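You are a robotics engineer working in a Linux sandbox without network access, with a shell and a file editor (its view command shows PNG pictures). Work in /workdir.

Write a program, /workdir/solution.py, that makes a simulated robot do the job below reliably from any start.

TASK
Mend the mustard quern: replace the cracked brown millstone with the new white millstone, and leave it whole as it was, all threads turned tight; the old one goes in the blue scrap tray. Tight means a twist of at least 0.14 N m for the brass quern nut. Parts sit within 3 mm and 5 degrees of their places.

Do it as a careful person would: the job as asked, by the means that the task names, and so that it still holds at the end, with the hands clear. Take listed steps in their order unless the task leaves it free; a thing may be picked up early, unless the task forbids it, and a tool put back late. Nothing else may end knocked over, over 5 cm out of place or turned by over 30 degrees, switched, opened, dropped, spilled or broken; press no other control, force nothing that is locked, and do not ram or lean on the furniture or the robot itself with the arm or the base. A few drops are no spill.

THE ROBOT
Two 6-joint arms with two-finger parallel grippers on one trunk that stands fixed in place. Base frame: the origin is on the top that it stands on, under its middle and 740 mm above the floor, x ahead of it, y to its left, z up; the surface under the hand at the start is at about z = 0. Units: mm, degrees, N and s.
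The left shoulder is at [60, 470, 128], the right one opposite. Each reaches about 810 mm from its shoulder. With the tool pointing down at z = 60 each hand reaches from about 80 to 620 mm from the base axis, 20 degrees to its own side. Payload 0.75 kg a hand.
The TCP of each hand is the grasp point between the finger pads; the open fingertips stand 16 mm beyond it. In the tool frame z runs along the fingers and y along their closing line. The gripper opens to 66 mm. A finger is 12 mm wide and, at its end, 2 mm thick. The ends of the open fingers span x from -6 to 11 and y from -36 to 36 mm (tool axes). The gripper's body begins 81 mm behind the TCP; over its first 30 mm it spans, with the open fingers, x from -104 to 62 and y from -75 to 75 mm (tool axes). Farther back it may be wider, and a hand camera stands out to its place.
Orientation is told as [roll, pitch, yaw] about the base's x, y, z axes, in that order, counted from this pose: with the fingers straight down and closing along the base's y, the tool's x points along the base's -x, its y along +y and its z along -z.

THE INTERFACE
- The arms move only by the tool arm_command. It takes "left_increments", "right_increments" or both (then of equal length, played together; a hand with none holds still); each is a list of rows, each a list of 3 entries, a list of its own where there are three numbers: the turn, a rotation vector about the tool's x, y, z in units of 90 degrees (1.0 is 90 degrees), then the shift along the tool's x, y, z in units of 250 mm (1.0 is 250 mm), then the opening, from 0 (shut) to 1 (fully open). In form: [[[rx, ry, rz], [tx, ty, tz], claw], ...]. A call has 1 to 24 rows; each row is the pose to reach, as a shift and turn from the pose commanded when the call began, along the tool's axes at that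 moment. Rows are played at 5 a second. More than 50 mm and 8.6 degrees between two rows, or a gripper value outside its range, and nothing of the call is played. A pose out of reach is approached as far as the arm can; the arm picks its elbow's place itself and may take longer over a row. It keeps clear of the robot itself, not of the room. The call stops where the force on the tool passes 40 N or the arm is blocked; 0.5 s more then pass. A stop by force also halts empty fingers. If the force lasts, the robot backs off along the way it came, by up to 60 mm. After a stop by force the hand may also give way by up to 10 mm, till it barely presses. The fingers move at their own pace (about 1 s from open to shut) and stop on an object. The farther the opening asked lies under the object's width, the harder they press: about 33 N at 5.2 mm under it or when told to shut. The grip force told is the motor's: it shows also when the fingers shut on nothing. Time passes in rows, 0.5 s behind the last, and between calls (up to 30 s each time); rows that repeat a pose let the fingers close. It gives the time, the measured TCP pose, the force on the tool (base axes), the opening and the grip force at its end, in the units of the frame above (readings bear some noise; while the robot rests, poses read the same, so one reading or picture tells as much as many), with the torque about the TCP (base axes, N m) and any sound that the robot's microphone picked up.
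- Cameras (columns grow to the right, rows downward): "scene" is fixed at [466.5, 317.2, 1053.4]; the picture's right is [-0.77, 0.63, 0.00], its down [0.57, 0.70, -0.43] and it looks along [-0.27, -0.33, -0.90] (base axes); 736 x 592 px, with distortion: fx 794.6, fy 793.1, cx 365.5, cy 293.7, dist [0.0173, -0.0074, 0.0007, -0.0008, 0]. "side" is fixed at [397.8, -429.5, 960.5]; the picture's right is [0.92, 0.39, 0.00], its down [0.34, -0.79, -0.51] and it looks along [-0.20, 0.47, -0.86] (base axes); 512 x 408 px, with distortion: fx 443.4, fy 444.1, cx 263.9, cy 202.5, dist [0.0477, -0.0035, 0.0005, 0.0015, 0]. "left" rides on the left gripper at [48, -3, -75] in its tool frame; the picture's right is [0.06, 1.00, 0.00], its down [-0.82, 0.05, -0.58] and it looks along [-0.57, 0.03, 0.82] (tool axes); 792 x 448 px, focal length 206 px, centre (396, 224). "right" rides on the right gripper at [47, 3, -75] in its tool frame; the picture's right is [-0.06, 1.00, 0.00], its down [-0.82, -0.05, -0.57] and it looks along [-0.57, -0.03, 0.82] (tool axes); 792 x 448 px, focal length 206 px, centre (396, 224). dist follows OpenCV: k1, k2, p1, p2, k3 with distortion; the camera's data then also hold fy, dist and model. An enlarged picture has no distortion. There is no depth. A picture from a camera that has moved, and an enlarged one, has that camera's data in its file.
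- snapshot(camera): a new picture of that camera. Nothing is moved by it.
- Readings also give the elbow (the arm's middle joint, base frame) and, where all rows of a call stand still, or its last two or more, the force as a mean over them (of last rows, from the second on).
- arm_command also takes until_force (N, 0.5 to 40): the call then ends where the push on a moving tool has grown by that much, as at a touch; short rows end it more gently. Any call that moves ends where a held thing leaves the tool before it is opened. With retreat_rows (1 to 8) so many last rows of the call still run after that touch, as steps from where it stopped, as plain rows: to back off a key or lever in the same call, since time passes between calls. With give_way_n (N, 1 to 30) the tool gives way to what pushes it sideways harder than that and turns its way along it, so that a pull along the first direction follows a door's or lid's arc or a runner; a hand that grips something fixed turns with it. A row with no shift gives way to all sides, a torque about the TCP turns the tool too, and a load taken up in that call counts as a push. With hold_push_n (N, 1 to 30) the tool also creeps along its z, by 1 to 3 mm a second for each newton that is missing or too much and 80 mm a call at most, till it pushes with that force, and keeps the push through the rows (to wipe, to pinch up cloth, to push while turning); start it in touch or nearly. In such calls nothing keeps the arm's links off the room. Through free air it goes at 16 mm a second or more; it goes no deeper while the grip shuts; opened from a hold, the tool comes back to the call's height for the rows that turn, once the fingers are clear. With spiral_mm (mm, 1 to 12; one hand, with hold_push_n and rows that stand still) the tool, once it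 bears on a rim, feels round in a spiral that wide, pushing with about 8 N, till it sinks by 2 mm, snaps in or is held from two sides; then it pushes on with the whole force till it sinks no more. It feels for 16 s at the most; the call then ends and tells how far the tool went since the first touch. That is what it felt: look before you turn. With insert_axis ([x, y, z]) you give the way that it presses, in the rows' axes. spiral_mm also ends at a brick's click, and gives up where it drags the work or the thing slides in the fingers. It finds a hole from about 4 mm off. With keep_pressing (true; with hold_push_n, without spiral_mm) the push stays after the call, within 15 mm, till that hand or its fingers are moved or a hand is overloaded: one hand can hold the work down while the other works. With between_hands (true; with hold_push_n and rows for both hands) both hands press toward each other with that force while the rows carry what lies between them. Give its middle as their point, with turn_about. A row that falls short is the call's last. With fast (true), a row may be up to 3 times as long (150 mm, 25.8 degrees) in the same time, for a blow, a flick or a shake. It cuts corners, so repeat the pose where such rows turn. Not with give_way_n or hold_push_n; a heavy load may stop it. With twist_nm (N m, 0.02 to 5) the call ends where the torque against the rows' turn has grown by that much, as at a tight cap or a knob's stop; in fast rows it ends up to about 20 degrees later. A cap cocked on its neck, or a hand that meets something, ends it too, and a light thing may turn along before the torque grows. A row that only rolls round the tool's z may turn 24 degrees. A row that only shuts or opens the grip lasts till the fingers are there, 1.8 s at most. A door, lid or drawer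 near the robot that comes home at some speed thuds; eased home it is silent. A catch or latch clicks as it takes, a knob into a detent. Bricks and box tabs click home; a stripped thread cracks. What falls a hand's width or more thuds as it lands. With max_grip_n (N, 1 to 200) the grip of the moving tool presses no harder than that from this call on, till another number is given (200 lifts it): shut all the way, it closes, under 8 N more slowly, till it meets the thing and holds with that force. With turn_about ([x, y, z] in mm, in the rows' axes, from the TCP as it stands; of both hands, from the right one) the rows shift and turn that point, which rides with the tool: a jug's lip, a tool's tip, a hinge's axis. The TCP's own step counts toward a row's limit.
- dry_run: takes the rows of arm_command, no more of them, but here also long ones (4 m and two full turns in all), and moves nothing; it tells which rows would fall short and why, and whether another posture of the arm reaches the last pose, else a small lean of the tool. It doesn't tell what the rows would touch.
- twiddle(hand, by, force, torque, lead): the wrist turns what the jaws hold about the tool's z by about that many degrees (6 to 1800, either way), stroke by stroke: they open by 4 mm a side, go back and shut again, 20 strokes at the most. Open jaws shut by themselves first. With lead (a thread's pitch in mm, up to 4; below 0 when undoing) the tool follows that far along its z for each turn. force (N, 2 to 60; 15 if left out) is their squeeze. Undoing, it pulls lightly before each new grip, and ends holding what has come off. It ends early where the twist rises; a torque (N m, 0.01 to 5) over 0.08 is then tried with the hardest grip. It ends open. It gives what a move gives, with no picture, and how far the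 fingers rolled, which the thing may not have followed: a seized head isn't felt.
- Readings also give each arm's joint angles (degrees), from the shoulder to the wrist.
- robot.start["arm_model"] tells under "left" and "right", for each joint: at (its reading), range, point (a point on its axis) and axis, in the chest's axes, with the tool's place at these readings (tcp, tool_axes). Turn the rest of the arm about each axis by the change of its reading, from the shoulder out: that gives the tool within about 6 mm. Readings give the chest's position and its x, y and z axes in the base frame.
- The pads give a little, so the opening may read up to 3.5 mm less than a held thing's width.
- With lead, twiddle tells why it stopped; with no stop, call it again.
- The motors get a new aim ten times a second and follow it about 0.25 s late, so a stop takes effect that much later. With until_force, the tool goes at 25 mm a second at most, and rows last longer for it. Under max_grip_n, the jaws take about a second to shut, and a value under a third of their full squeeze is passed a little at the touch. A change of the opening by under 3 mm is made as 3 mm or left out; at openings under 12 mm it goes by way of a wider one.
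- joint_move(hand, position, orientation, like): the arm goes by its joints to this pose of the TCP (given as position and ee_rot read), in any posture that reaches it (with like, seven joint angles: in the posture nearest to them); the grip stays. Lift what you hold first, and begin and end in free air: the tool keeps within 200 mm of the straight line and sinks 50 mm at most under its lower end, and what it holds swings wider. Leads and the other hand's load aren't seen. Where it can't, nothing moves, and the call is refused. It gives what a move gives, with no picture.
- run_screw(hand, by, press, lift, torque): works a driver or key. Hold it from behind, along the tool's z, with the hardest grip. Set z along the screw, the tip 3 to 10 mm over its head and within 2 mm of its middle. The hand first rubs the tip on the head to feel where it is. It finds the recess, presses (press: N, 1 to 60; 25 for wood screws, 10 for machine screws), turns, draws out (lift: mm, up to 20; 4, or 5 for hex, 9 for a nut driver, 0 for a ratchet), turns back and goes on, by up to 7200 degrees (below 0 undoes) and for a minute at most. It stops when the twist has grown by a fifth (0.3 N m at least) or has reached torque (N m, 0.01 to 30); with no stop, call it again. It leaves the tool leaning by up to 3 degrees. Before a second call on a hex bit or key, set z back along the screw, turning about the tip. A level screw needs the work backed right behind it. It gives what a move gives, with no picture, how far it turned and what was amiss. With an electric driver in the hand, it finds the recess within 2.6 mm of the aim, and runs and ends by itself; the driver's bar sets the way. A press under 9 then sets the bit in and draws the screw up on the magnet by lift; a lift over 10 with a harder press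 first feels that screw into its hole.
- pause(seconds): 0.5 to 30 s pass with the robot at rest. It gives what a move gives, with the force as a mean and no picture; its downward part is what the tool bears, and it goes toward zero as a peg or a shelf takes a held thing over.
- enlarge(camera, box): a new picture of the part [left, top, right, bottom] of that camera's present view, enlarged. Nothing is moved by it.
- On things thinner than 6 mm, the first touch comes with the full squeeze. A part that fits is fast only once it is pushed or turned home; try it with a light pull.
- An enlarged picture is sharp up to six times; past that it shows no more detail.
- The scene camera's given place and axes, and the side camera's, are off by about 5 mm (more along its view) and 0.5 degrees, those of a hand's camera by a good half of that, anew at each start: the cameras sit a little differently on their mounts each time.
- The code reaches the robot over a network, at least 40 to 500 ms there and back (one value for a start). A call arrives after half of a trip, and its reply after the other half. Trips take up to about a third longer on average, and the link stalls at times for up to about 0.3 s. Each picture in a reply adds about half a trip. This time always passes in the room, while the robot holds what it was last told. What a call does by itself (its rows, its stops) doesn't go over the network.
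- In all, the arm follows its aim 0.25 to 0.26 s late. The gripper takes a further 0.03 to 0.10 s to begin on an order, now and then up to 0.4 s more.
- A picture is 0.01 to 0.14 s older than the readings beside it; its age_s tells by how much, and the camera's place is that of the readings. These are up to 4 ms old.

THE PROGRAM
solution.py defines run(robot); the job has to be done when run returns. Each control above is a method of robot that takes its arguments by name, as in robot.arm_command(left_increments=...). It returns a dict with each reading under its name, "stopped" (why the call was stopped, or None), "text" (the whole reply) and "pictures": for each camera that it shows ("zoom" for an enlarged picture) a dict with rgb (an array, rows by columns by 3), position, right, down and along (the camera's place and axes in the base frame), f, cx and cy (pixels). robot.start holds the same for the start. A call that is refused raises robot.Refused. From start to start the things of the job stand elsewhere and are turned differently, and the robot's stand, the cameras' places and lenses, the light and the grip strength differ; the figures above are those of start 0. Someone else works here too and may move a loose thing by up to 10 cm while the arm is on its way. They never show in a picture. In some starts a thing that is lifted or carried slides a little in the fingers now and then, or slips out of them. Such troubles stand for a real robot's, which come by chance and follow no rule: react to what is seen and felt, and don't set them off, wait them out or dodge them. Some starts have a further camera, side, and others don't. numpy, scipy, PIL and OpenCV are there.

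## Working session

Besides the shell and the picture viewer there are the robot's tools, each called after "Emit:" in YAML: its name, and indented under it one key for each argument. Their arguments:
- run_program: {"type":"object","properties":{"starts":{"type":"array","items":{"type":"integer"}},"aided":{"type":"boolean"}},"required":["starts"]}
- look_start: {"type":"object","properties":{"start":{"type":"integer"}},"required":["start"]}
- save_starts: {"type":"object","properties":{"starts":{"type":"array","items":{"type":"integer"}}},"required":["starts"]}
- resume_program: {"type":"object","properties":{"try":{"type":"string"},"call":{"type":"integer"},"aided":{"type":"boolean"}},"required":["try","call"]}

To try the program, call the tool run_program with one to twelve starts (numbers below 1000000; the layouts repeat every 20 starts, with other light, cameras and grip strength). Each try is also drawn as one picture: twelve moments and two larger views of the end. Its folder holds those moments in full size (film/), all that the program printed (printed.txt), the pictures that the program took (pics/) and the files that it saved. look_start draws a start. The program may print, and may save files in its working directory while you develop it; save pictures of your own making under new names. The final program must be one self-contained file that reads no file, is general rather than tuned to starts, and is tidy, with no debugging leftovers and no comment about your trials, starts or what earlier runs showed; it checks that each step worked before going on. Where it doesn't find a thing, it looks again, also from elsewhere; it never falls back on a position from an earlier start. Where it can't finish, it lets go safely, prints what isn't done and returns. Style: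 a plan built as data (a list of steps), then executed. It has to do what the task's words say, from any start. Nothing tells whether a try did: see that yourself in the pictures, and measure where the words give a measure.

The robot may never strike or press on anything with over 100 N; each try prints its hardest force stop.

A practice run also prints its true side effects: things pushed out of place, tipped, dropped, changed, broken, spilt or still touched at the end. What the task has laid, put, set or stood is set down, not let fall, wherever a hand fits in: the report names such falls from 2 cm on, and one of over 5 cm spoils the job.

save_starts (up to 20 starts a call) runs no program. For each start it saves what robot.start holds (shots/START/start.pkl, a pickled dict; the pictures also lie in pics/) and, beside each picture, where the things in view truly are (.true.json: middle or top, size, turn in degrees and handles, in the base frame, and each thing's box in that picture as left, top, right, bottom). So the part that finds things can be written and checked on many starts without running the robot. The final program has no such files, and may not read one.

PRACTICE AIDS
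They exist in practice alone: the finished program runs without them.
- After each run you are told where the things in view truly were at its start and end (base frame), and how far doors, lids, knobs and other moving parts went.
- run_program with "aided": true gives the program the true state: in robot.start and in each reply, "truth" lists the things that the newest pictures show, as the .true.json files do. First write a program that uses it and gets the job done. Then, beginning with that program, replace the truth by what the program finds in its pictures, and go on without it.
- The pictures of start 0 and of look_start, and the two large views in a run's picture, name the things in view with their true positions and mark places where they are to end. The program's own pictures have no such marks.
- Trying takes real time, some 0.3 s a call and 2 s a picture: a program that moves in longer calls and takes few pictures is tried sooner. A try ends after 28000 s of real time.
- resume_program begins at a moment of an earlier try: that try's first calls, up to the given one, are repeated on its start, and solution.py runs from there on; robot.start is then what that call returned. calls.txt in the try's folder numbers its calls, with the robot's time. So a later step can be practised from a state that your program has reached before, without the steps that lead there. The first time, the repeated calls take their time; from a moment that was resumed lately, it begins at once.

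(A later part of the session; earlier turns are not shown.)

```bash
cd /workdir; cat dev/c_shapes.py dev/d_kin.py
```

```text
# ---------------------------------------------------------------- shapes and their outlines

def unit(vectors):
    return vectors / np.maximum(norm(vectors, axis=-1, keepdims=True), 1e-9)


def circle(radius, height, middle=(0.0, 0.0), spacing=2.5):
    """Points and tangents of a level circle."""
    angles = np.linspace(0, 2 * np.pi, max(12, int(2 * np.pi * radius / spacing)), endpoint=False)
    out = np.stack([np.cos(angles), np.sin(angles), 0 * angles], 1)
    return out * radius + [*middle, height], np.cross(Z, out)


def line(start, end, spacing=2.5):
    start, end = np.asarray(start, float), np.asarray(end, float)
    count = max(2, int(norm(end - start) / spacing))
    shares = (np.arange(count)[:, None] + 0.5) / count
    return start + shares * (end - start), np.tile(unit(end - start), (count, 1))


def rod_flanks(start, end, radius, eye, spacing=2.5):
    """The two outlines of a round rod as seen from the eye."""
    start, end = np.asarray(start, float), np.asarray(end, float)
    axis = unit(end - start)
    toward = eye - start - axis * ((eye - start) @ axis)
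    if norm(toward) < 1.5 * radius:
        return []
    share = radius / norm(toward)
    front, side = unit(toward) * share, np.cross(axis, unit(toward)) * np.sqrt(1 - share ** 2)
    return [line(start + radius * (front + s * side), end + radius * (front + s * side), spacing) for s in (-1, 1)]


class Turned:
    """A solid of revolution about z, standing on z = 0.

    section: its outline as (radius, height); rims: the circles that show as edges;
    walls: (radius, from, to) of the cylinders whose flanks show.
    """

    CELL = 0.25

    def __init__(self, section, rims, walls, spacing=2.5):
        self.section = np.array(section, float)
        self.rims, self.walls, self.spacing = rims, walls, spacing
        self.radius, self.height = self.section.max(0)
        grid = np.zeros((np.array([self.height, self.radius]) / self.CELL).astype(int) + 9, np.uint8)
        cv2.fillPoly(grid, [np.round(self.section / self.CELL + [0, 4]).astype(np.int32)], 1)
        self.solid = cv2.erode(grid, disc(2)) > 0

    def contains(self, points):
        column = np.minimum(norm(points[..., :2], axis=-1) / self.CELL + 0.5, self.solid.shape[1] - 1)
        row = np.clip(points[..., 2] / self.CELL + 4.5, 0, self.solid.shape[0] - 1)
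        return self.solid[row.astype(int), column.astype(int)]

    def outlines(self, eye):
        curves = [circle(radius, height, spacing=self.spacing) for radius, height in self.rims]
        for radius, low, high in self.walls:
            curves += rod_flanks(Z * low, Z * high, radius, eye, self.spacing)
        return curves


class Stone(Turned):
    """A millstone: a disc with a black hub and six feed holes."""

    def __init__(self):
        super().__init__([(5, 0), (50, 0), (50, 26), (14, 26), (14, 42), (5, 42)],
                         [(50, 0), (50, 26), (14, 26), (14, 42), (5, 42)], [(50, 0, 26), (14, 26, 42)])

    def outlines(self, eye):
        return super().outlines(eye) + [circle(4, 26, 21 * heading(a)[:2]) for a in range(0, 360, 60)]


class Wheel(Turned):
    """The hand wheel: hub, rim, three spokes and a knob that lies on +x."""

    RIM, TUBE, LEVEL, KNOB, TOP = 50.5, 4.0, 29.5, 6.5, 64.0

    def __init__(self):
        super().__init__([(4.5, 0), (14, 0), (14, 36), (4.5, 36)], [(14, 36), (4.5, 36)], [(14, 0, 36)])
        self.radius, self.height = self.RIM + self.KNOB, self.TOP

    def contains(self, points):
        rim = np.hypot(norm(points[..., :2], axis=-1) - self.RIM, points[..., 2] - self.LEVEL) < self.TUBE - 0.5
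        knob = ((np.hypot(points[..., 0] - self.RIM, points[..., 1]) < self.KNOB - 0.5)
                & (points[..., 2] > self.LEVEL) & (points[..., 2] < self.TOP - 0.5))
        return super().contains(points) | rim | knob

    def outlines(self, eye):
        middles, along = circle(self.RIM, self.LEVEL)
        across = unit(np.cross(along, eye - middles))
        curves = [(middles + s * self.TUBE * across, along) for s in (-1, 1)]
        for angle in (0, 120, 240):
            curves += rod_flanks(heading(angle) * 16 + Z * self.LEVEL, heading(angle) * 46 + Z * self.LEVEL, 2.5, eye)
        curves += rod_flanks([self.RIM, 0, 37], [self.RIM, 0, self.TOP - 2], self.KNOB, eye)
        return curves + super().outlines(eye)


class Tray:
    """The scrap tray, longer along x than along y."""

    HALF, OBLONG, FLOOR, WALL = 70.0, 10.0, 4.0, 3.0
    radius, height = 104.0, 30.0

    def contains(self, points):
        out = np.maximum(np.abs(points[..., 0]) - self.OBLONG, np.abs(points[..., 1]))
        return (out < self.HALF - 0.5) & (points[..., 2] < np.where(out > self.HALF - self.WALL, self.height - 1, 0))

    def outlines(self, eye):
        curves = []
        for half, height in ((self.HALF, self.height), (self.HALF - self.WALL, self.height), (self.HALF, 0)):
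            long, side = half + self.OBLONG, self.HALF - 14
            for s in (-1, 1):
                curves.append(line([-side - self.OBLONG, s * half, height], [side + self.OBLONG, s * half, height], 4))
                curves.append(line([s * long, -side, height], [s * long, side, height], 4))
        return curves


class Leaflet:
    """The instruction card, which stands like a roof with its front toward +x."""

    DEPTH, HALF, HEIGHT = 96.0, 210.0, 265.0

    @classmethod
    def on_front(cls, across, up):
        return np.stack([cls.DEPTH * (1 - up), cls.HALF * across, cls.HEIGHT * up], -1)

    @classmethod
    def distance(cls, points):
        slope = np.abs(points[..., 0]) * cls.HEIGHT + (points[..., 2] - cls.HEIGHT) * cls.DEPTH
        return np.max([slope / np.hypot(cls.DEPTH, cls.HEIGHT), np.abs(points[..., 1]) - cls.HALF,
                       points[..., 2] - cls.HEIGHT], axis=0)


class Fingers:
    """The two fingers at one opening, in the tool's frame."""

    def __init__(self, opening):
        self.half = opening / 2

    def contains(self, points):
        return np.zeros(points.shape[:-1], bool)

    def corners(self, side):
        """One finger's outline as the hand camera sees it, from the root of its pad round the tip."""
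        corners = np.array([[-12.7, 0, -50], [-1.2, 0, 15.5], [8.8, 0, 15.5], [8.8, 2, 15.5], [19.3, 18.4, -30]])
        return (corners + Y * self.half) * [1, side, 1]

    def outlines(self, eye):
        return [line(corners[i], corners[i + 1], spacing) for corners in (self.corners(-1), self.corners(1))
                for i, spacing in ((0, 2.0), (1, 0.7), (3, 2.0))]

    def free_sight(self, view, tool):
        """The pixels of a hand camera's picture that the gripper does not cover."""
        clear = np.ones(view.rgb.shape[:2], np.uint8)
        for side in (-1, 1):
            root = np.array([[24, 24, -34], [28, 50, -46], [28, 150, -60], [-100, 150, -80], [-40, 0, -80]])
            corners = np.vstack([self.corners(side), (root + Y * self.half) * [1, side, 1]])
            cv2.fillPoly(clear, [view.project(carry(tool, corners)).astype(np.int32)], 0)
        return cv2.erode(clear, disc(2 + view.focal[0] / 200)).astype(np.float32)


STONE, WHEEL, TRAY = Stone(), Wheel(), Tray()
COVER = Turned([(51, 0), (54.5, 0), (54.5, 45), (21, 45), (21, 60.5), (35.3, 75.8), (32.2, 75.8), (17.8, 60.8),
                (17.8, 42), (51, 42)],
               [(54.5, 0), (54.5, 45), (21, 45), (35.3, 75.8), (32.2, 75.6), (17.8, 60.8)], [(54.5, 0, 45)])
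NUT = Turned([(4, 0), (14, 0), (14, 14), (4, 14)], [(13.8, 0), (13.8, 14), (4.5, 14)], [(13.8, 0, 14)], 1.0)
BASE = Turned([(0, 0), (80, 0), (80, 6), (68, 6), (66, 35), (50, 35), (50, 48), (4, 48), (4, 136), (0, 136)],
              [(80, 6), (66, 35), (50, 48), (3.5, 136)], [(4, 48, 134)], 2.0)


def hidden(points, eye, shape, frame):
    """Which points the shape at that frame hides from the eye."""
    back = inverse(frame)
    points, eye = carry(back, points), carry(back, eye)
    steps = np.concatenate([np.arange(1.0, 12, 1.0), np.arange(12, 170, 2.0)])
    return shape.contains(points[:, None] + unit(eye - points)[:, None] * steps[:, None]).any(1)


class EdgeProbe:
    """The edge strength of one picture along the normals of a shape's outlines."""

    STEP = 0.5

    def __init__(self, view, shape, frame, others, reach):
        curves = shape.outlines(carry(inverse(frame), view.place))
        points = carry(frame, np.vstack([c[0] for c in curves]))
        tangents = np.vstack([c[1] for c in curves]) @ frame[:3, :3].T
        pixels = view.project(points)
        keep = view.inside(pixels, 4) & (sample(view.clear, pixels) > 0.99)
        for other, where in [(shape, frame), *others]:
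            keep[keep] = ~hidden(points[keep], view.place, other, where)
        self.count = int(keep.sum())
        if not self.count:
            return
        points, pixels = points[keep], pixels[keep]
        self.group = np.concatenate([np.full(len(c[0]), i) for i, c in enumerate(curves)])[keep]  # DEV
        self.points, self.pixels = points, pixels  # DEV
        along = unit(view.project(points + 0.1 * tangents[keep]) - pixels)
        normals = np.stack([-along[:, 1], along[:, 0]], 1)
        self.normals = normals  # DEV
        slopes = np.stack([((view.project(points + 0.1 * axis) - pixels) * normals).sum(1) * 10
                           for axis in (X, Y, Z)], 1)
        self.jacobian = np.hstack([slopes, np.radians(np.cross(points - frame[:3, 3], slopes))])
        self.scale = view.scale_at(points.mean(0))
        span = int((reach * self.scale + 3) / self.STEP)
        self.offsets = np.arange(-span, span + 1) * self.STEP
        spots = pixels[:, None] + normals[:, None] * self.offsets[:, None]
        soft = blur(np.sqrt(view.rgb + 12), 0.8)
        rise = sum(sample(soft, spots + (normals + s * along)[:, None]) - sample(soft, spots - (normals - s * along)[:, None])
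                   for s in (-1.5, 0, 1.5)) / 3
        strength = np.sqrt((rise ** 2).sum(-1) + 2 * ((rise - rise.mean(-1, keepdims=True)) ** 2).sum(-1))
        strength *= view.inside(spots, 3) & (sample(view.clear, spots) > 0.99)
        before, at, after = strength[:, :-2], strength[:, 1:-1], strength[:, 2:]
        self.peaks = self.offsets[1:-1] + self.STEP * peak_offset(before, at, after)
        self.worth = np.where((at > before) & (at >= after) & (at > 0.35), at / (at + 1.5), 0.0)

    def support(self, changes, width):
        """How much edge lies under the outlines for each of several small changes of the pose."""
        table = cv2.dilate(self.worth.astype(np.float32), np.ones((1, 2 * int(width * self.scale) + 1)))
        table = cv2.GaussianBlur(table, (0, 1), max(1.0, width * self.scale))
        columns = np.round((changes @ self.jacobian.T - self.offsets[1]) / self.STEP).astype(int)
        return table[np.arange(self.count), np.clip(columns, 0, table.shape[1] - 1)].sum(1)

    def pulls(self, change, width):
        """For each outline point: the offset of the edge it belongs to, and a weight."""
        sigma = max(width * self.scale, 0.8)
        expected = self.jacobian @ change
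        weights = self.worth ** 2 * np.exp(-0.5 * ((self.peaks - expected[:, None]) / sigma) ** 2)
        best = weights.argmax(1)
        rows = np.arange(self.count)
        near = (np.abs(self.peaks[rows, best] - expected) < 1.5 * sigma) & (self.worth[rows, best] > 0)
        return self.peaks[rows, best], weights[rows, best] / (0.3 + (0.25 * self.scale) ** 2), near


def fit_outline(shape, frame, views, freedom, others=(), reach=4.0):
    """Move a shape till its outlines lie on the pictures' edges.

    freedom: how far each of x, y, z and the turns about them may be off (mm, degrees).
    Returns the frame and the share of its visible outline that lies on an edge.
    """
    freedom, start, share = np.maximum(np.array(freedom, float), 1e-3), frame, 0.0
    for attempt, widths in enumerate(((1.2, 0.9, 0.7), (0.9, 0.7, 0.5, 0.5), (0.5, 0.4, 0.4))):
        probes = [EdgeProbe(view, shape, frame, others, reach + 2 if attempt == 0 else 2.5) for view in views]
        probes = [probe for probe in probes if probe.count >= 15]
        if not probes:
            return start, 0.0
        so_far, change = np.concatenate(gap(start, frame)), np.zeros(6)
        if attempt == 0:
            trials = np.random.default_rng(0).uniform(-1, 1, (3000, 6)) * np.minimum(freedom, reach)
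            trials[0] = 0
            change = trials[np.argmax(sum(probe.support(trials, 0.8) for probe in probes))]
        for width in np.repeat(widths, 3):
            normal, right, hits = np.diag(freedom ** -2), -so_far / freedom ** 2, []
            for probe in probes:
                offsets, weights, near = probe.pulls(change, width)
                normal = normal + probe.jacobian.T @ (probe.jacobian * weights[:, None])
                right = right + probe.jacobian.T @ (offsets * weights)
                hits.append(near)
            change = np.linalg.solve(normal, right)
        frame, share = moved(frame, change[:3], change[3:]), float(np.concatenate(hits).mean())
    return frame, share


# ---------------------------------------------------------------- kinematics and calibration

JOINTS = [0, 1, 3, 4, 5, 6]


class Chain:
    """The nominal kinematics of one arm, from the robot's own arm model."""

    def __init__(self, start, side):
        model = start["arm_model"][side]
        chest = np.array(start["chest position"], float)
        self.at = np.array(model["at"], float)[JOINTS]
        self.limits = np.array(model["range"], float)[JOINTS]
        self.points = np.array(model["point"], float)[JOINTS] + chest
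        self.axes = unit(np.array(model["axis"], float)[JOINTS])
        self.tool = pose(model["tcp"] + chest, Rotation.from_matrix(np.array(model["tool_axes"]).T).as_matrix())
        self.twists = np.zeros((6, 4, 4))
        self.twists[:, :3, :3] = np.cross(np.eye(3), self.axes[:, None])
        self.twists[:, :3, 3] = np.cross(self.points, self.axes)
        self.shoulder = self.points[1]
        self.reach = norm(np.diff(self.points[[1, 2, 4]], axis=0), axis=1).sum()
        self.hand = norm(self.tool[:3, 3] - self.points[4])

    def solve(self, angles):
        """The tool's pose, and each joint's point and axis."""
        changes = np.radians(angles - self.at)[:, None, None]
        steps = np.eye(4) + np.sin(changes) * self.twists + (1 - np.cos(changes)) * self.twists @ self.twists
        frames = np.array(list(accumulate(steps, np.matmul)))
        points = (frames[:, :3, :3] @ self.points[..., None])[..., 0] + frames[:, :3, 3]
        return frames[-1] @ self.tool, points, (frames[:, :3, :3] @ self.axes[..., None])[..., 0]

    def jacobian(self, angles):
        tool, points, axes = self.solve(angles)
        return tool, np.vstack([np.radians(np.cross(axes, tool[:3, 3] - points)).T, axes.T])

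    def invert(self, goal, angles, model=None):
        """Joint angles near the given ones that reach the goal, or None; model may correct the tool's pose."""
        angles = np.array(angles, float)
        for _ in range(25):
            tool, jacobian = self.jacobian(angles)
            error = np.concatenate(gap(model(angles) if model else tool, goal))
            if norm(error) < 0.02:
                return angles
            step = np.linalg.solve(jacobian.T @ jacobian + 1e-4 * np.eye(6), jacobian.T @ error)
            angles += step * min(1.0, 25 / np.abs(step).max())
        return None

    def allows(self, angles):
        return (angles is not None and bool(np.all(np.abs(angles - self.limits.mean(1)) < np.ptp(self.limits, axis=1) / 2 - 4))
                and angles[2] > 22 and angles[4] > 12)


class Calibration:
    """Where a hand truly is on the table map for given joint readings: a Kalman filter over the
    joints' zero errors, their sag, the hand camera's seat and the map's offset and scale."""

    SPREAD = np.array([1.5, 1, 1, 3, 3, 3, 0.4, 0.4, 0.6, 0.3, 0.3, 0.3, 7, 7, 1, 0.5, 0.4, 0.4, 0.5, 0.5, 0.8])
    NOISE = np.array([0.35, 0.35, 0.35, 0.09, 0.09, 0.09])

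    def __init__(self, chain, mount):
        self.chain, self.mount = chain, mount
        self.state, self.covariance = np.zeros(len(self.SPREAD)), np.diag(self.SPREAD ** 2)
        self.rest = np.zeros(3), np.zeros(3)
        self.sightings = 0

    def model(self, angles, load, state):
        tool, points, axes = self.chain.solve(angles)
        levers = tool[:3, 3] - points
        moments = (levers[:, 0] * axes[:, 1] - levers[:, 1] * axes[:, 0]) / 300
        errors = state[:6].copy()
        errors[1:3] += moments[1:3] * (state[16:18] + load * state[18:20])
        errors[3:5] += moments[3:5] * load * state[20]
        tool = self.chain.solve(angles + errors)[0]
        tool[:3, 3] = (tool[:3, 3] + state[12:15]) * (1 + state[15] / 100)
        return tool

    def seat(self, state):
        return pose(state[6:9], turn(state[9:12])) @ self.mount

    def tool(self, angles, load):
        return moved(self.model(angles, load, self.state), *self.rest)

    def camera(self, angles, load):
        return self.tool(angles, load) @ self.seat(self.state)

    def angles_for(self, goal, angles, load):
        """The joint readings at which the hand is truly at the goal, or None."""
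        return self.chain.invert(goal, angles, lambda trial: self.tool(trial, load))

    def learn(self, angles, load, camera, information):
        """Take in one located picture. A picture that contradicts the others is refused."""
        def misfit(state):
            return np.concatenate(gap(self.model(angles, load, state) @ self.seat(state), camera))

        noise, state = np.linalg.inv(information) + np.diag(self.NOISE ** 2), self.state
        for _ in range(3):
            error = misfit(state)
            slopes = np.stack([(error - misfit(state + step)) * 100 for step in np.eye(len(state)) / 100], 1)
            news = error + slopes @ (state - self.state)
            weight = np.linalg.inv(slopes @ self.covariance @ slopes.T + noise)
            gain = self.covariance @ slopes.T @ weight
            state = self.state + gain @ news
        self.news = news, news @ weight @ news  # DEV
        if news @ weight @ news > 400:
            return False
        self.state, self.covariance = state, self.covariance - gain @ slopes @ self.covariance
        floor = np.diag(self.NOISE ** 2)
        left = floor @ np.linalg.solve(noise, misfit(state))
        modelled = self.model(angles, load, state)
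        seen = moved(modelled @ self.seat(state), left[:3], left[3:]) @ inverse(self.seat(state))
        self.rest = gap(modelled, seen)
        self.sightings += 1
        return True
```

```bash
cd /workdir; cat dev/e_arm.py dev/f_find.py dev/g_room.py
```

```text
# ---------------------------------------------------------------- one arm

class Trouble(Exception):
    """A step did not work out; it may be tried again."""


class Arm:
    """One arm, commanded in true poses on the table map."""

    OPENING = 66.0
    BAND = np.array([0.18, 0.65, 0.35, 0.12, 0.25, 0.12])

    def __init__(self, robot, side, table):
        self.robot, self.side, self.table = robot, side, table
        self.sign = 1 if side == "left" else -1
        self.chain = Chain(robot.start, side)
        self.take(robot.start)
        self.sent = pose(self.read_pose[:3, 3] + 3 * Z, turn(Z * round(robot.start[f"{side}_ee_rot"][2])) @ DOWN)
        self.claw, self.part, self.in_hand, self.seated = 1.0, None, None, 0.7
        self.bias, self.band = np.zeros(6), self.BAND.copy()
        self.nominal_mount = inverse(self.read_pose) @ View(robot.start["pictures"][side]).frame
        self.calibration = Calibration(self.chain, self.nominal_mount)
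        self.seat_camera(View(robot.start["pictures"][side]))

    # ---- readings

    def take(self, reply):
        self.reply = reply
        axes = Rotation.from_euler("xyz", reply[f"{self.side}_ee_rot"], degrees=True).as_matrix() @ DOWN
        self.read_pose = pose(reply[f"{self.side}_position"], axes)
        angles = np.array(reply[f"{self.side}_joint angles"], float)[JOINTS]
        exact = self.chain.invert(self.read_pose, angles)
        self.angles = angles if exact is None else exact
        self.width = float(reply[f"{self.side}_gripper_width"])
        self.force = np.array(reply[f"{self.side}_contact_force"], float)
        self.torque = np.array(reply[f"{self.side}_ft_torque"], float)
        return reply

    @property
    def tool(self):
        return self.calibration.tool(self.angles, self.load)

    @property
    def load(self):
        return self.part.load if self.part else 0.0

    # ---- pictures

    def seat_camera(self, view):
        """Find the hand camera's true seat from the outline of the wide open fingers."""
        view.frame, frame = self.nominal_mount, pose()
        for reach in (7, 3):
            frame, share = fit_outline(Fingers(self.width), frame, [view], [4, 4, 5, 0, 0, 0], reach=reach)
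        if share > self.seated:
            self.calibration.mount, self.seated = inverse(frame) @ self.nominal_mount, share
        log('seat', self.side, frame[:3, 3], turn_of(frame), share)  # DEV

    def placed(self, picture):
        view = View(picture)
        angles = self.chain.invert(view.frame @ inverse(self.nominal_mount), self.angles)
        if angles is not None:
            self.angles, self.read_pose = angles, self.chain.solve(angles)[0]
        view.frame = self.calibration.camera(self.angles, self.load)
        view.clear = Fingers(self.width).free_sight(view, self.tool)
        return view

    def look(self, locate=True):
        """A hand camera picture with its true pose; locating it also improves the calibration."""
        picture = self.robot.snapshot(camera=self.side)["pictures"][self.side]
        if self.seated < 0.95 and self.width > self.OPENING - 1:
            self.seat_camera(View(picture))
        view = self.placed(picture)
        if locate:
            information = self.table.locate(view, 15 if self.calibration.sightings > 1 else 70)
            if information is not None:
                self.calibration.learn(self.angles, self.load, view.frame, information)
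                log('  look', self.side, 'news', *self.calibration.news, np.array(self.table.last), 'rest', *self.calibration.rest)  # DEV
            else: log('  look FAILED')  # DEV
            view = self.placed(picture)
        keep_view(view)  # DEV
        return view

    # ---- motion

    def posture(self, goal):
        """The joint readings at which the hand is truly at the goal; None if it is out of reach."""
        wrist = goal[:3, 3] - self.chain.hand * goal[:3, 2] - self.chain.shoulder
        if not 150 < norm(wrist) < self.chain.reach + 25:
            return None
        guess = np.array([bearing(wrist), 15.0, 90.0, 0.0, 80.0, 0.0])
        guess[5] = wrap(guess[0] - bearing(-goal[:3, 0]))
        angles = self.calibration.angles_for(goal, guess, self.load)
        if angles is not None:
            angles[5] = wrap(angles[5])
        return angles if self.chain.allows(angles) else None

    def straight(self, start, goal, angles):
        """Joint readings along a straight line between true poses, as far as the arm gets."""
        shift, vector = gap(start, goal)
        count = int(np.ceil(max(1, norm(shift) / 15, norm(vector) / 10) - 1e-6))
        line = [angles]
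        for share in np.arange(1, count + 1) / count:
            angles = self.calibration.angles_for(between(start, goal, share), angles, self.load)
            if not self.chain.allows(angles):
                return line, False
            line.append(angles)
        return line, True

    def paced(self, line, step):
        """The rows along a line of joint readings, easing in and out."""
        tools = [self.chain.solve(angles)[0] for angles in line]
        gaps = np.array([[norm(part) for part in gap(a, b)] for a, b in zip(tools, tools[1:])])
        way = np.cumsum([0, *np.max(gaps / [step, 7.0] + 1e-6, axis=1)])
        count = int(np.ceil(max(1, 1.5 * way[-1], np.sqrt(gaps[:, 0].sum()) / 1.5)))
        shares = np.arange(1, count + 1) / count
        return [np.array([np.interp(way[-1] * share ** 2 * (3 - 2 * share), way, joint) for joint in np.transpose(line)])
                for share in shares]

    def play(self, poses, claws=None, **options):
        """Send commanded poses as rows. Returns False where the arm stopped or fell short."""
        targets, last = [], self.sent
        for frame, claw in zip(poses, claws or [self.claw] * len(poses)):
            shift, vector = gap(last, frame)
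            rolls = norm(shift) + norm(np.cross(vector, frame[:3, 2])) < 1e-4
            count = int(max(norm(shift) / 48, norm(vector) / (23.5 if rolls else 8.4))) + 1
            targets += [(between(last, frame, (i + 1) / count), claw) for i in range(count)]
            last = frame
        for first in range(0, len(targets), 24):
            batch = targets[first:first + 24]
            steps = [(inverse(self.sent) @ frame, claw) for frame, claw in batch]
            rows = [[(turn_of(step) / 90).tolist(), (step[:3, 3] / 250).tolist(), float(claw)] for step, claw in steps]
            reply = self.take(self.robot.arm_command(**{f"{self.side}_increments": rows}, **options))
            self.sent, self.claw = batch[-1]
            if reply["stopped"] or any("out of reach" in key for key in reply):
                tell(self, '  STOP')  # DEV
                self.sent = self.read_pose
                return False
        return True

    def command_for(self, angles, push=0.0):
        """The pose to command so that the joints reach these angles, pushing through their friction."""
        return self.chain.solve(angles + self.bias + self.band * push)[0]

    def follow(self, legs, step=32.0, learn=True, **options):
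        """Run along lines of joint readings. Returns False where the arm was stopped on the way."""
        rows = [angles for line in legs if len(line) > 1 for angles in self.paced(line, step)]
        furthest, push, poses = self.angles, np.zeros(6), []
        for angles in rows:
            going = np.abs(angles - furthest) > 0.07
            push, furthest = np.where(going, np.sign(angles - furthest), push), np.where(going, angles, furthest)
            poses.append(self.command_for(angles, push))
        if not self.play(poses + [poses[-1]] * 2 + [self.command_for(rows[-1])], **options):
            return False
        if learn:
            short = np.clip(rows[-1] - self.angles, -1.5, 1.5)
            self.bias += 0.5 * short
            self.band = np.clip(self.band + 0.15 * short * push, 0.6 * self.BAND, 3 * self.BAND)
        return True

    def move(self, goal, **options):
        """Move straight to a true pose. Returns False where the arm was stopped on the way."""
        line, reached = self.straight(self.tool, goal, self.angles)
        if not reached:
            raise Trouble(f"the {self.side} arm cannot reach {np.round(goal[:3, 3])}")
        return self.follow([line], **options)

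    def settle(self, goal, tolerance=0.9, tries=4, **options):
        """Move to a true pose and correct till the hand is within the tolerance of it."""
        for _ in range(tries):
            if not self.move(goal, **options):
                return False
            shift, vector = gap(goal, self.tool)
            log('    settle', self.reply['time_s'], shift, vector, 'F', self.force, 'b', self.bias)  # DEV
            if norm(shift * [1, 1, 0.6]) < tolerance and norm(vector) < max(0.6, tolerance):
                break
        return True

    def grip(self, opening, **options):
        """Open or shut the fingers where the hand is."""
        self.play([self.sent] * 2, [opening / self.OPENING] * 2, **options)


# ---------------------------------------------------------------- finding things by colour

def above(values, limit, softness=0.08):
    return np.clip((values - limit) / (2 * softness) + 0.5, 0, 1)


def colour_maps(view):
    """How much each pixel looks like each colour, judged against the table's own."""
    if not hasattr(view, "maps"):
        colour, rgb = table_colour(view), blur(view.rgb, 0.7)
        warm, cool = np.moveaxis(tint(rgb) - tint(colour), -1, 0)
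        light = np.log((rgb[..., 1] + 6) / (colour[1] + 6))
        grey = above(warm, 0.09, 0.04) * above(-warm, -0.42) * above(cool, 0.02, 0.04) * above(-cool, -0.4)
        view.maps = {
            "table": table_mask(view, colour),
            "red": above(warm, 0.72, 0.12) * above(cool, -0.32),
            "yellow": above(warm, 0.14) * above(-cool, 0.28),
            "brown": above(warm, 0.3) * above(-warm, -0.75) * above(cool, -0.36) * above(-cool, -0.08),
            "white": grey * above(light, 0.12, 0.12),
            "black": grey * above(-light, 0.45, 0.15),
            "blue": above(cool - warm, 0.45, 0.12) * above(cool, 0.3),
        }
        view.maps = {name: np.asarray(values, np.float32) for name, values in view.maps.items()}
    return view.maps


def plan_view(view, image, height, low, high, cell):
    """An image of the view resampled on a level grid; also the grid's points and what of it is seen."""
    x, y = np.meshgrid(np.arange(low[0], high[0], cell), np.arange(low[1], high[1], cell), indexing="ij")
    points = np.stack([x, y, np.full_like(x, height)], -1).astype(float)
    pixels = view.project(points)
    seen = (sample(view.clear, pixels) > 0.99).astype(np.float32)
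    return sample(image, pixels) * seen, points, seen


def share_of(view, colour, place, radius):
    """How much of what is seen of a level disc has a colour; 1 if hardly any of it is seen."""
    values, points, seen = plan_view(view, colour_maps(view)[colour], place[2], place - radius, place + radius, 2.0)
    within = norm(points - place, axis=-1) < radius
    return (values[within].sum() + 20) / (seen[within].sum() + 20)


def find_rings(view, rings, foot, low, high, yaws=None):
    """The upright frame between two corners at which rings of colour fit best, and their fit (up to 1).

    rings: (colour, inner radius, outer radius, height above the foot, weight).
    With yaws the rings are oblong, like the tray, and tried at each of these turns.
    """
    cell, maps = 2.0, colour_maps(view)
    half = int(max(ring[2] for ring in rings) / cell * (1 if yaws is None else 1.5)) + 1
    layers = [plan_view(view, maps[colour], foot + height, np.subtract(low, half * cell), np.add(high, half * cell), cell)
              for colour, _, _, height, _ in rings]
    offsets, found = np.moveaxis(np.mgrid[-half:half + 1, -half:half + 1] * cell, 0, -1), []
    for yaw in yaws or [0]:
        radii = norm(offsets, axis=-1)
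        if yaws:
            radii = np.maximum(np.abs(offsets @ heading(yaw)[:2]) - Tray.OBLONG, np.abs(offsets @ heading(yaw + 90)[:2]))
        total = 0.0
        for (_, inner, outer, _, weight), (values, points, seen) in zip(rings, layers):
            kernel = ((radii >= inner) & (radii <= outer)).astype(np.float32)
            kernel /= kernel.sum()
            share = np.maximum(cv2.filter2D(seen, -1, kernel), 0.6 if weight > 0 else 0.3)
            total = total + weight * cv2.filter2D(values, -1, kernel) / share
        total = blur(total, 0.8)[half:-half, half:-half]
        best = np.unravel_index(np.argmax(total), total.shape)
        found.append((upright([*points[half:-half, half:-half][best][:2], foot], yaw), float(total[best])))
    return max(found, key=lambda entry: entry[1])


def find_leaflet(view, low, high):
    """The frame of a leaflet that stands between two corners and faces the robot; None if there is none."""
    maps = colour_maps(view)
    table = blur(maps["table"], 2)
    paper = blur(cv2.dilate(maps["white"] * (1 - maps["table"]), disc(2)), 2)
    face = Leaflet.on_front(*(values.ravel() for values in np.meshgrid(np.linspace(-0.9, 0.9, 5), [0.1, 0.4, 0.8])))
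    across = np.concatenate([np.linspace(-0.9, 0.9, 12), np.repeat([-1, 1], 6)])
    up = np.concatenate([np.zeros(12), np.tile(np.linspace(0.08, 0.8, 6), 2)])
    within = Leaflet.on_front(across * 0.96, np.maximum(up, 0.04))
    beyond = Leaflet.on_front(across * 1.05, up) + np.outer(up == 0, 11 * X)

    def fit(places, yaw):
        def at(image, points):
            return sample(image, view.project(places[:, None] + points @ turn(Z * yaw).T))
        return (at(paper, within) * at(table, beyond)).mean(1) + (0.2 * at(paper, face) - at(table, face)).mean(1)

    def grid(low, high, cell):
        return np.mgrid[low[0]:high[0]:cell, low[1]:high[1]:cell, 0:1].reshape(3, -1).T

    def best_of(places, yaws):
        found = []
        for yaw in yaws:
            chosen = places[unit(places) @ heading(yaw) < -0.5]
            if len(chosen):
                scores = fit(chosen, yaw)
                found.append((scores.max(), chosen[scores.argmax()], yaw))
        return max(found, key=lambda entry: entry[0])

    _, place, yaw = best_of(grid(low, high, 14.0), np.arange(0, 360, 5))
    score, place, yaw = best_of(grid(place - 24, place + 24, 4.0), yaw + np.arange(-6, 7, 1.5))
    log('leaflet', place, yaw, score)  # DEV
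    return upright(place, yaw) if score > 0.35 else None


def wheel_yaw(view, frame):
    """The direction of the wheel's knob from the spokes' red and the knob's pale wood."""
    angles = np.arange(0.0, 360.0, 1.5)
    out = np.stack([heading(a) for a in angles])[:, None]
    maps = colour_maps(view)

    def mean_along(colour, offsets):
        pixels = view.project(carry(frame, offsets))
        seen = sample(view.clear, pixels)
        return ((sample(maps[colour], pixels) * seen).sum(1) + 0.15) / (seen.sum(1) + 1)

    spokes = mean_along("red", out * np.arange(22.0, 44.0, 2)[:, None] + Z * WHEEL.LEVEL)
    spokes = (spokes + np.roll(spokes, 80) + np.roll(spokes, 160)) / 3
    stem = out * WHEEL.RIM + np.arange(38.0, 63.0, 3)[:, None] * Z
    knob = 1 - np.minimum(1, mean_along("red", stem) + mean_along("table", stem) + mean_along("blue", stem)
                          + mean_along("black", stem) + 0.7 * mean_along("yellow", stem))
    first = int(np.argmax(spokes[:80] + 0.5 * (np.roll(spokes, 1) + np.roll(spokes, -1))[:80]))
    return angles[first::80], knob[first::80]


def stone_yaw(view, frame):
    """The direction of one of a stone's six feed holes."""
    angles = np.arange(0.0, 360.0, 2.0)
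    pixels = view.project(carry(frame, np.array([21 * heading(a) + 26 * Z for a in angles])))
    light, seen = sample(blur(view.rgb[..., 1], 1.0), pixels), sample(view.clear, pixels)
    dark = (np.median(light) - light) * seen
    return float(np.degrees(np.angle(dark @ np.exp(6j * np.radians(angles)))) / 6)


WHEEL_RINGS = [("red", 48, 53, 30, 1.0), ("red", 59, 64, 30, -0.6), ("red", 36, 42, 30, -0.4)]
NUT_RINGS = [("yellow", 5, 12, 14, 0.7), ("table", 24, 32, 4, 0.3), ("yellow", 19, 30, 14, -0.6)]
COVER_RINGS = [("yellow", 38, 51, 45, 0.6), ("yellow", 20, 34, 70, 0.4), ("yellow", 60, 68, 30, -0.7)]
WHITE_RINGS = [("white", 30, 47, 26, 0.85), ("black", 0, 11, 40, 0.15), ("white", 56, 68, 26, -0.9)]
BROWN_RINGS = [("brown", 30, 47, 26, 0.85), ("black", 0, 11, 40, 0.15), ("brown", 54, 62, 26, -0.3)]
TRAY_RINGS = [("blue", 0, 50, 15, 0.4), ("blue", 54, 68, 30, 0.6), ("blue", 74, 86, 24, -0.9)]


# ---------------------------------------------------------------- keeping clear

def block(x, y, z):
    """Points that fill a box."""
    return np.stack(np.meshgrid(*(np.linspace(a, b, int((b - a) / 22) + 2) for a, b in (x, y, z))), -1).reshape(-1, 3)


HAND = np.vstack([block((-6, 11), (-25, 25), (0, 16)), block((-12, 20), (-42, 42), (-30, -12)),
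                  block((-20, 30), (-68, 68), (-66, -46)), block((-25, 32), (-75, 75), (-111, -81)),
                  block((30, 64), (-14, 14), (-111, -64)), block((-122, 0), (-32, 32), (-160, -81))])


class Room:
    """What the hands have to keep clear of. A post is an upright cylinder: x, y, radius, top."""

    MARGIN, FOREARM = 12.0, 45.0
    SWERVES = [(0, 0, 0), (0, 0, 40), (60, 0, 0), (0, 60, 0), (0, -60, 0), (-60, 0, 0), (120, 0, 30), (0, 120, 30),
               (0, -120, 30)]

    def __init__(self, arms):
        self.leaflets = []
        self.robot_posts = [(0, 0, 34, 2000), (0, 0, 62, 70)]
        for arm in arms:
            self.robot_posts += [(*arm.chain.shoulder[:2], 105, 110), (*arm.chain.shoulder[:2], 70, 260)]

    def distance(self, arm, points, posts):
        """How far each point lies from the nearest post or leaflet."""
        posts = np.vstack([self.robot_posts + np.array([*arm.calibration.state[12:14], 0, 0]), *posts])
        out = norm(points[:, None, :2] - posts[:, :2], axis=-1) - posts[:, 2]
        up = points[:, None, 2] - posts[:, 3]
        distances = np.where((out > 0) & (up > 0), np.hypot(out, up), np.maximum(out, up)).min(1)
        for frame in self.leaflets:
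            distances = np.minimum(distances, Leaflet.distance(carry(inverse(frame), points)) - 10)
        return distances

    def clearance(self, arm, angles, posts, travelling=False):
        """The least room round the hand and forearm; when travelling also round its load and over the table."""
        points = HAND
        if travelling and arm.part:
            points = np.vstack([HAND, carry(arm.in_hand, arm.part.hull)])
        points = carry(arm.calibration.tool(angles, arm.load), points)
        joints = arm.chain.solve(angles)[1] + arm.calibration.state[12:15]
        forearm = np.linspace(joints[2], joints[4], 8)
        room = min(self.distance(arm, points, posts).min(), self.distance(arm, forearm, posts).min() - self.FOREARM)
        return min(room, points[:, 2].min()) if travelling else room

    def ease(self, arm, goal, rise, posts):
        """How well a hand can work at a pose and rise from it; None if it cannot."""
        worst, strain = 45.0, 0.0
        for frame in (moved(goal, rise * Z), goal):
            angles = arm.posture(frame)
            if angles is None or abs(angles[5]) > 160:
                return None
            worst = min(worst, self.clearance(arm, angles, posts))
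            strain = max(strain, 0.1 * abs(angles[5]) + 0.7 * max(0, 48 - angles[2]) + 0.5 * max(0, 30 - angles[4]))
        return worst - strain - 0.5 * (180 - tilt_of(goal)) if worst > 6 else None

    def route(self, arm, goal, posts):
        """Lines of joint readings that lead to the goal: up, across and down."""
        last = arm.posture(goal)
        if last is None:
            raise Trouble(f"the {arm.side} arm cannot reach {np.round(goal[:3, 3])}")
        columns = [arm.straight(frame, moved(frame, 210 * Z), angles)[0]
                   for frame, angles in ((arm.tool, arm.angles), (goal, last))]
        rooms = [[self.clearance(arm, angles, posts, True) for angles in column] for column in columns]
        need = min(self.MARGIN, max(rooms[0]) - 2, max(rooms[1]) - 2)
        levels = [[i for i, room in enumerate(column) if room >= need] for column in rooms]
        choices = sorted((i + j + 0.03 * abs(i - j) + 0.1 * norm(swerve), i, j, swerve)
                         for i in levels[0] for j in levels[1] for swerve in self.SWERVES)
        shares = np.linspace(0, 1, 25)[:, None]
        for _, i, j, swerve in choices:
            start, end = columns[0][i], columns[1][j]
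            bulge = np.linalg.lstsq(arm.chain.jacobian((start + end) / 2)[1], [*swerve, 0, 0, 0], rcond=1e-3)[0]
            line = start + shares * (end - start) + 4 * shares * (1 - shares) * bulge
            if all((not any(swerve) or arm.chain.allows(line[k]))
                   and self.clearance(arm, line[k], posts, True) >= need - 2
                   for k in sorted(range(1, 24), key=lambda k: k % 4)):
                log('  route', i, j, swerve, need)  # DEV
                return [columns[0][:i + 1], line, columns[1][j::-1]]
        raise Trouble(f"the {arm.side} arm has no free way to {np.round(goal[:3, 3])}")
```

```bash
cd /workdir; sed -n 1,290p dev/h_job.py
```

```text
# ---------------------------------------------------------------- the parts

class Part:
    """A loose thing: what it looks like, how it is held, and where it is.

    seat: the height of its foot on the quern; entry: the height of its foot where it meets what guides it there;
    holds: tool poses in its own frame; openings: of the fingers to come, to hold, and as read while holding;
    period: the turn after which it looks the same; load: its weight, in millstones.
    """

    def __init__(self, name, shape, rings, least, seat=0.0, entry=0.0, holds=(), openings=(0, 0, 0), period=0.0, load=0.0):
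        self.name, self.shape, self.rings, self.least = name, shape, rings, least
        self.seat, self.entry, self.holds, self.period, self.load = seat, entry, holds, period, load
        self.opening, self.squeeze, self.width = openings
        self.hull = np.vstack([circle(shape.radius, height, spacing=20)[0] for height in (0, shape.height)])
        self.frame, self.foot, self.mounted = None, 0.0, False

    @property
    def place(self):
        return self.frame[:3, 3]

    @property
    def post(self):
        return (*self.place[:2], self.shape.radius, self.place[2] + self.shape.height)


def holds_from_above(height, yaws=range(0, 360, 15), offset=0.0, lean=0.0):
    """Tool poses round a part's axis, which passes the offset along the tool's x; a lean adds to the reach."""
    return [pointing_down(Z * height, yaw) @ pose(axes=turn(-lean * Y)) @ pose(-offset * X) for yaw in yaws]


def make_parts():
    hub = dict(seat=48, entry=SPINDLE, openings=(48, 0, 27), period=60, load=1,
               holds=holds_from_above(44.5, offset=2.5) + holds_from_above(46.5, offset=-0.7, lean=25))
    return {
        "nut": Part("brass nut", NUT, NUT_RINGS, 0.55, 126, SPINDLE, holds_from_above(18.5), (40, 0, 26), load=0.15),
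        "wheel": Part("hand wheel", WHEEL, WHEEL_RINGS, 0.35, 90, SPINDLE, holds_from_above(35, (60, 180, 300), 0.5),
                      (44, 0, 27.5), 360, 0.3),
        "cover": Part("cover", COVER, COVER_RINGS, 0.55, 35, 74, holds_from_above(72, offset=2.5), (15, 66, 24.5), load=0.5),
        "old stone": Part("cracked millstone", STONE, BROWN_RINGS, 0.55, **hub),
        "new stone": Part("white millstone", STONE, WHITE_RINGS, 0.55, **hub),
        "tray": Part("scrap tray", TRAY, TRAY_RINGS, 0.45, period=180),
    }


SPINDLE, PITCH = 136.0, 1.25
REACH = np.array([-150.0, -480.0]), np.array([540.0, 480.0])


class Workshop:
    """The robot, and what it knows about the table and the things on it."""

    HOVER, CRUISE = 50.0, 320.0

    def __init__(self, robot):
        self.robot, self.table, self.parts = robot, TableMap(), make_parts()
        self.arms = [Arm(robot, side, self.table) for side in ("left", "right")]
        self.room = Room(self.arms)
        self.scene = self.bare = self.quern = None
        self.seats, self.resting, self.eases = {}, set(), {}

    # ---- what is where

    def holder(self, part):
        return next((arm for arm in self.arms if arm.part is part), None)

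    def standing(self, but=None):
        return [part for part in self.parts.values() if part is not but and part.frame is not None and not self.holder(part)]

    def posts(self, work=None):
        """The things on the table as posts, but for those at the place where a hand is to work.

        Till the table has been seen, anything may stand anywhere.
        """
        if self.bare is None:
            return [(0, 0, 2000, Leaflet.HEIGHT)]
        posts = [part.post for part in self.standing()]
        if self.quern is not None:
            posts += [(*self.quern[:2, 3], radius, top) for radius, top in ((82, 35), (105, 28), (51, 48), (5, SPINDLE))]
        return [post for post in posts if work is None or norm(work[:2, 3] - post[:2]) > post[2]]

    def neighbours(self, part):
        """The shapes that may hide some of a part."""
        near = [(other.shape, other.frame) for other in self.standing(part) if norm(other.place - part.place) < 170]
        return near + [(BASE, self.quern)] if self.quern is not None else near

    def picture(self, camera="scene", box=None):
        """A picture of a fixed camera, or a part of it, with what the arms hide marked."""
        if box is None:
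            view = View(self.robot.snapshot(camera=camera)["pictures"][camera])
        else:
            view = View(self.robot.enlarge(camera=camera, box=box)["pictures"]["zoom"])
        for arm in self.arms:
            joints, cube = arm.chain.solve(arm.angles)[1], block(*[(-36, 36)] * 3)
            for link in ((1, 2), (2, 4), (4, 5)):
                view.hide((joints[link, None] + cube).reshape(-1, 3))
            for points in (HAND[HAND[:, 0] > -26], HAND[HAND[:, 0] < -26]):
                view.hide(carry(arm.tool, points))
            if arm.part:
                view.hide(carry(arm.tool @ arm.in_hand, arm.part.hull))
        return view

    def spot(self, part, view, span=None):
        """Look for a part by its colours, near its last place or everywhere. Returns its frame or None."""
        low, high = REACH if span is None else (part.place[:2] - span, part.place[:2] + span)
        frame, score = find_rings(view, part.rings, part.foot, low, high, range(0, 180, 12) if part.shape is TRAY else None)
        log('  spot', part.name, frame[:3, 3], score)  # DEV
        return frame if score > part.least else None

    def glance(self):
        """Follow the loose things in a new picture of the scene camera."""
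        view = self.picture()
        self.eases.clear()
        for part in self.standing():
            frame = None if part.mounted else self.spot(part, view, 130)
            if frame is not None and norm(frame[:3, 3] - part.place) > (4 if part.shape is TRAY else 15):
                part.frame = frame if part.shape is TRAY else moved(part.frame, frame[:3, 3] - part.place)

    def wheel_turn(self, arm, view, place, known):
        """The direction of the wheel's knob; if a finger hides the knob, the hand turns to look again."""
        angles, knobs = wheel_yaw(view, upright(place))
        log('  knob', angles, knobs)  # DEV
        if known is not None:
            knobs = knobs + 0.35 * (np.abs(wrap(angles - known)) < 8)
        if knobs.max() < 0.55:
            arm.move(moved(arm.tool, vector=55 * Z * np.sign(arm.angles[5] or 1)))
            angles, knobs = wheel_yaw(arm.look(), upright(place))
        return angles[np.argmax(knobs)]

    def examine(self, arm, part):
        """Measure a standing part with the hand camera. Returns whether it was seen."""
        view = arm.look()
        frame = part.frame if part.mounted else self.spot(part, view, 130)
        if frame is None:
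            return False
        place, yaw = frame[:3, 3], bearing((frame if part.shape is TRAY else part.frame)[:3, 0])
        if part.shape is WHEEL:
            yaw = self.wheel_turn(arm, view, place, yaw if norm(place - part.place) < 6 else None)
        elif part.shape is STONE:
            yaw += wrap(stone_yaw(view, upright(place)) - yaw, 60)
        frame, share = fit_outline(part.shape, upright(place, yaw), [view], [5, 5, 0.5, 0, 0, 5 if part.period else 0],
                                   self.neighbours(part), 6)
        log('  examine', part.name, frame[:3, 3], bearing(frame[:3, 0]), share)  # DEV
        if share > 0.6:
            part.frame = frame
        return share > 0.6

    def search(self, part):
        """Find a part that is not where it was: with the arms aside, then from above with the hands."""
        for arm in self.arms:
            self.rest(arm)
        frame = self.spot(part, self.picture())
        if frame is None:
            raise Trouble(f"the {part.name} is nowhere to be seen")
        part.frame = frame

    # ---- getting about

    def rest(self, arm):
        if arm.side not in self.resting:
            self.go(arm, pointing_down([330, arm.sign * 440, self.CRUISE]))
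            self.resting.add(arm.side)

    def go(self, arm, goal):
        """Travel to a pose, with the other arm out of the way."""
        self.resting.discard(arm.side)
        self.eases.clear()
        for other in self.arms:
            if other is not arm and other.side not in self.resting and self.bare is not None:
                self.resting.add(arm.side)
                self.rest(other)
                self.resting.discard(arm.side)
        arrived = arm.follow(self.room.route(arm, goal, self.posts()))
        self.check_grip(arm)
        if not arrived:
            raise Trouble(f"the {arm.side} arm was stopped on its way")

    def rise_from(self, part, frame):
        """How far a part has to be lifted from a place before it is free."""
        on_quern = norm(frame[:2, 3] - self.quern[:2, 3]) < 10
        return max(self.HOVER, SPINDLE + 15 - frame[2, 3]) if on_quern else self.HOVER

    def ease(self, arm, part, frame, hold):
        key = (arm.side, part.name, *np.round(frame @ hold, 2).ravel())
        if key not in self.eases:
            self.eases[key] = self.room.ease(arm, frame @ hold, self.rise_from(part, frame), self.posts(frame))
        return self.eases[key]

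    def best(self, arm, part, frames, holds):
        """The easiest of some frames of a part and holds on it, as (ease, frame, hold); None if none will do."""
        found = [(self.ease(arm, part, frame, hold), frame, hold) for frame in frames for hold in holds]
        return max((entry for entry in found if entry[0] is not None), key=lambda entry: entry[0], default=None)

    # ---- holding

    def check_grip(self, arm):
        part = arm.part
        if part and abs(arm.width - part.width) > 5:
            part.frame, part.foot, arm.part = upright((arm.tool @ arm.in_hand)[:3, 3] * [1, 1, 0]), 0.0, None
            raise Trouble(f"the {part.name} slipped out of the fingers")

    def measure_in_hand(self, arm):
        """See how the part sits in the fingers."""
        self.check_grip(arm)
        part, view = arm.part, arm.look()
        frame, share = fit_outline(part.shape, arm.tool @ arm.in_hand, [view], [3, 3, 4, 4, 4, 4 if part.period else 0], reach=5)
        log('  in hand', part.name, (inverse(arm.tool) @ frame)[:3, 3], turn_of(frame @ inverse(upright((0, 0, 0), bearing(frame[:3, 0])))), share)  # DEV
        if share > 0.6:
            arm.in_hand = inverse(arm.tool) @ frame
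        return share > 0.6

    def takers(self, part, goals):
        """The arms and holds with which a part can be put at one of the goals, with their ease."""
        found = [(self.best(arm, part, goals, [hold]), arm, hold) for arm in self.arms for hold in part.holds[::2 if len(part.holds) > 3 else 1]]
        return [(best[0], arm, hold) for best, arm, hold in found if best]

    def choose_hold(self, part, goals):
        """The arm and hold for picking a part up, if possible such that it can go straight to a goal."""
        both = [(self.ease(arm, part, part.frame, hold), there, arm, hold) for there, arm, hold in self.takers(part, goals)]
        found = [(here + there, arm, hold) for here, there, arm, hold in both if here is not None]
        if not found:
            bests = [(self.best(arm, part, [part.frame], part.holds), arm) for arm in self.arms]
            found = [(best[0], arm, best[2]) for best, arm in bests if best]
        if not found:
            raise Trouble(f"no hand can get at the {part.name}")
        return max(found, key=lambda entry: entry[0] + 15 * (entry[1].side not in self.resting))[1:]

    def approach(self, part, goals):
        """Bring an open hand over a part, following it if it has been moved. Returns the arm and the hold."""
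        for _ in range(5):
            arm, hold = self.choose_hold(part, goals)
            aim = part.frame @ hold
            arm.claw = part.opening / arm.OPENING
            self.go(arm, moved(aim, self.HOVER * Z))
            if not self.examine(arm, part):
                self.search(part)
                continue
            hold = min(part.holds, key=lambda hold: norm(gap(aim, part.frame @ hold)[1]))
            shift, vector = gap(aim, part.frame @ hold)
            if norm(shift) < 25 and norm(vector) < 12 and arm.calibration.sightings > 2:
                return arm, hold
        raise Trouble(f"the hand did not get to the {part.name}")

    def reach_for(self, arm, part, hold):
        """Lower the open fingers round a part, and see that it is still there."""
        for height, tolerance in ((20, 1.5), (0, 1.0)):
            before = part.frame
            if not arm.settle(moved(part.frame @ hold, height * Z), tolerance, 2):
                raise Trouble(f"the hand met something at the {part.name}")
            frame, share = fit_outline(part.shape, before, [arm.look(height > 0)], [2, 2, 0.5, 0, 0, 3 if part.period else 0],
                                       self.neighbours(part))
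            log('  reach', part.name, frame[:3, 3], share)  # DEV
            if share < 0.55 or norm(gap(before, frame)[0]) > 3.5:
                raise Trouble(f"the {part.name} has been moved")
            part.frame = frame

    def lift(self, arm, part):
        """Lift the part that the fingers have shut on till it is free."""
        arm.part, arm.in_hand = part, inverse(arm.tool) @ part.frame
        rise, part.mounted = self.rise_from(part, part.frame), False
        lifted = arm.move(moved(arm.tool, min(rise, 25) * Z if rise == self.HOVER else rise * Z), step=18)
        self.check_grip(arm)
        if not lifted or not self.measure_in_hand(arm):
            raise Trouble(f"the {part.name} did not come up as it should")

    def pick(self, part, goals):
        arm, hold = self.approach(part, goals)
        self.reach_for(arm, part, hold)
        arm.grip(part.squeeze)
        tell(arm, 'gripped'); truth(self.robot)  # DEV
        if abs(arm.width - part.width) > 4:
            arm.grip(part.opening)
            raise Trouble(f"the fingers missed the {part.name}")
        self.lift(arm, part)
        return arm

    def let_go(self, arm, mounted=False):
        part = arm.part
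        frame = arm.tool @ arm.in_hand
        tell(arm, 'letting go'); truth(self.robot)  # DEV
        arm.grip(part.opening)
        part.frame = upright([*frame[:2, 3], part.foot], bearing(frame[:3, 0]))
        arm.part, part.mounted = None, mounted
        arm.move(moved(arm.tool, self.HOVER * Z), step=18)

    def surface_is(self, arm, colour, goal):
        """Whether what the hand camera sees round the held part's goal has the colour that it should."""
        view = arm.look(locate=False)
```

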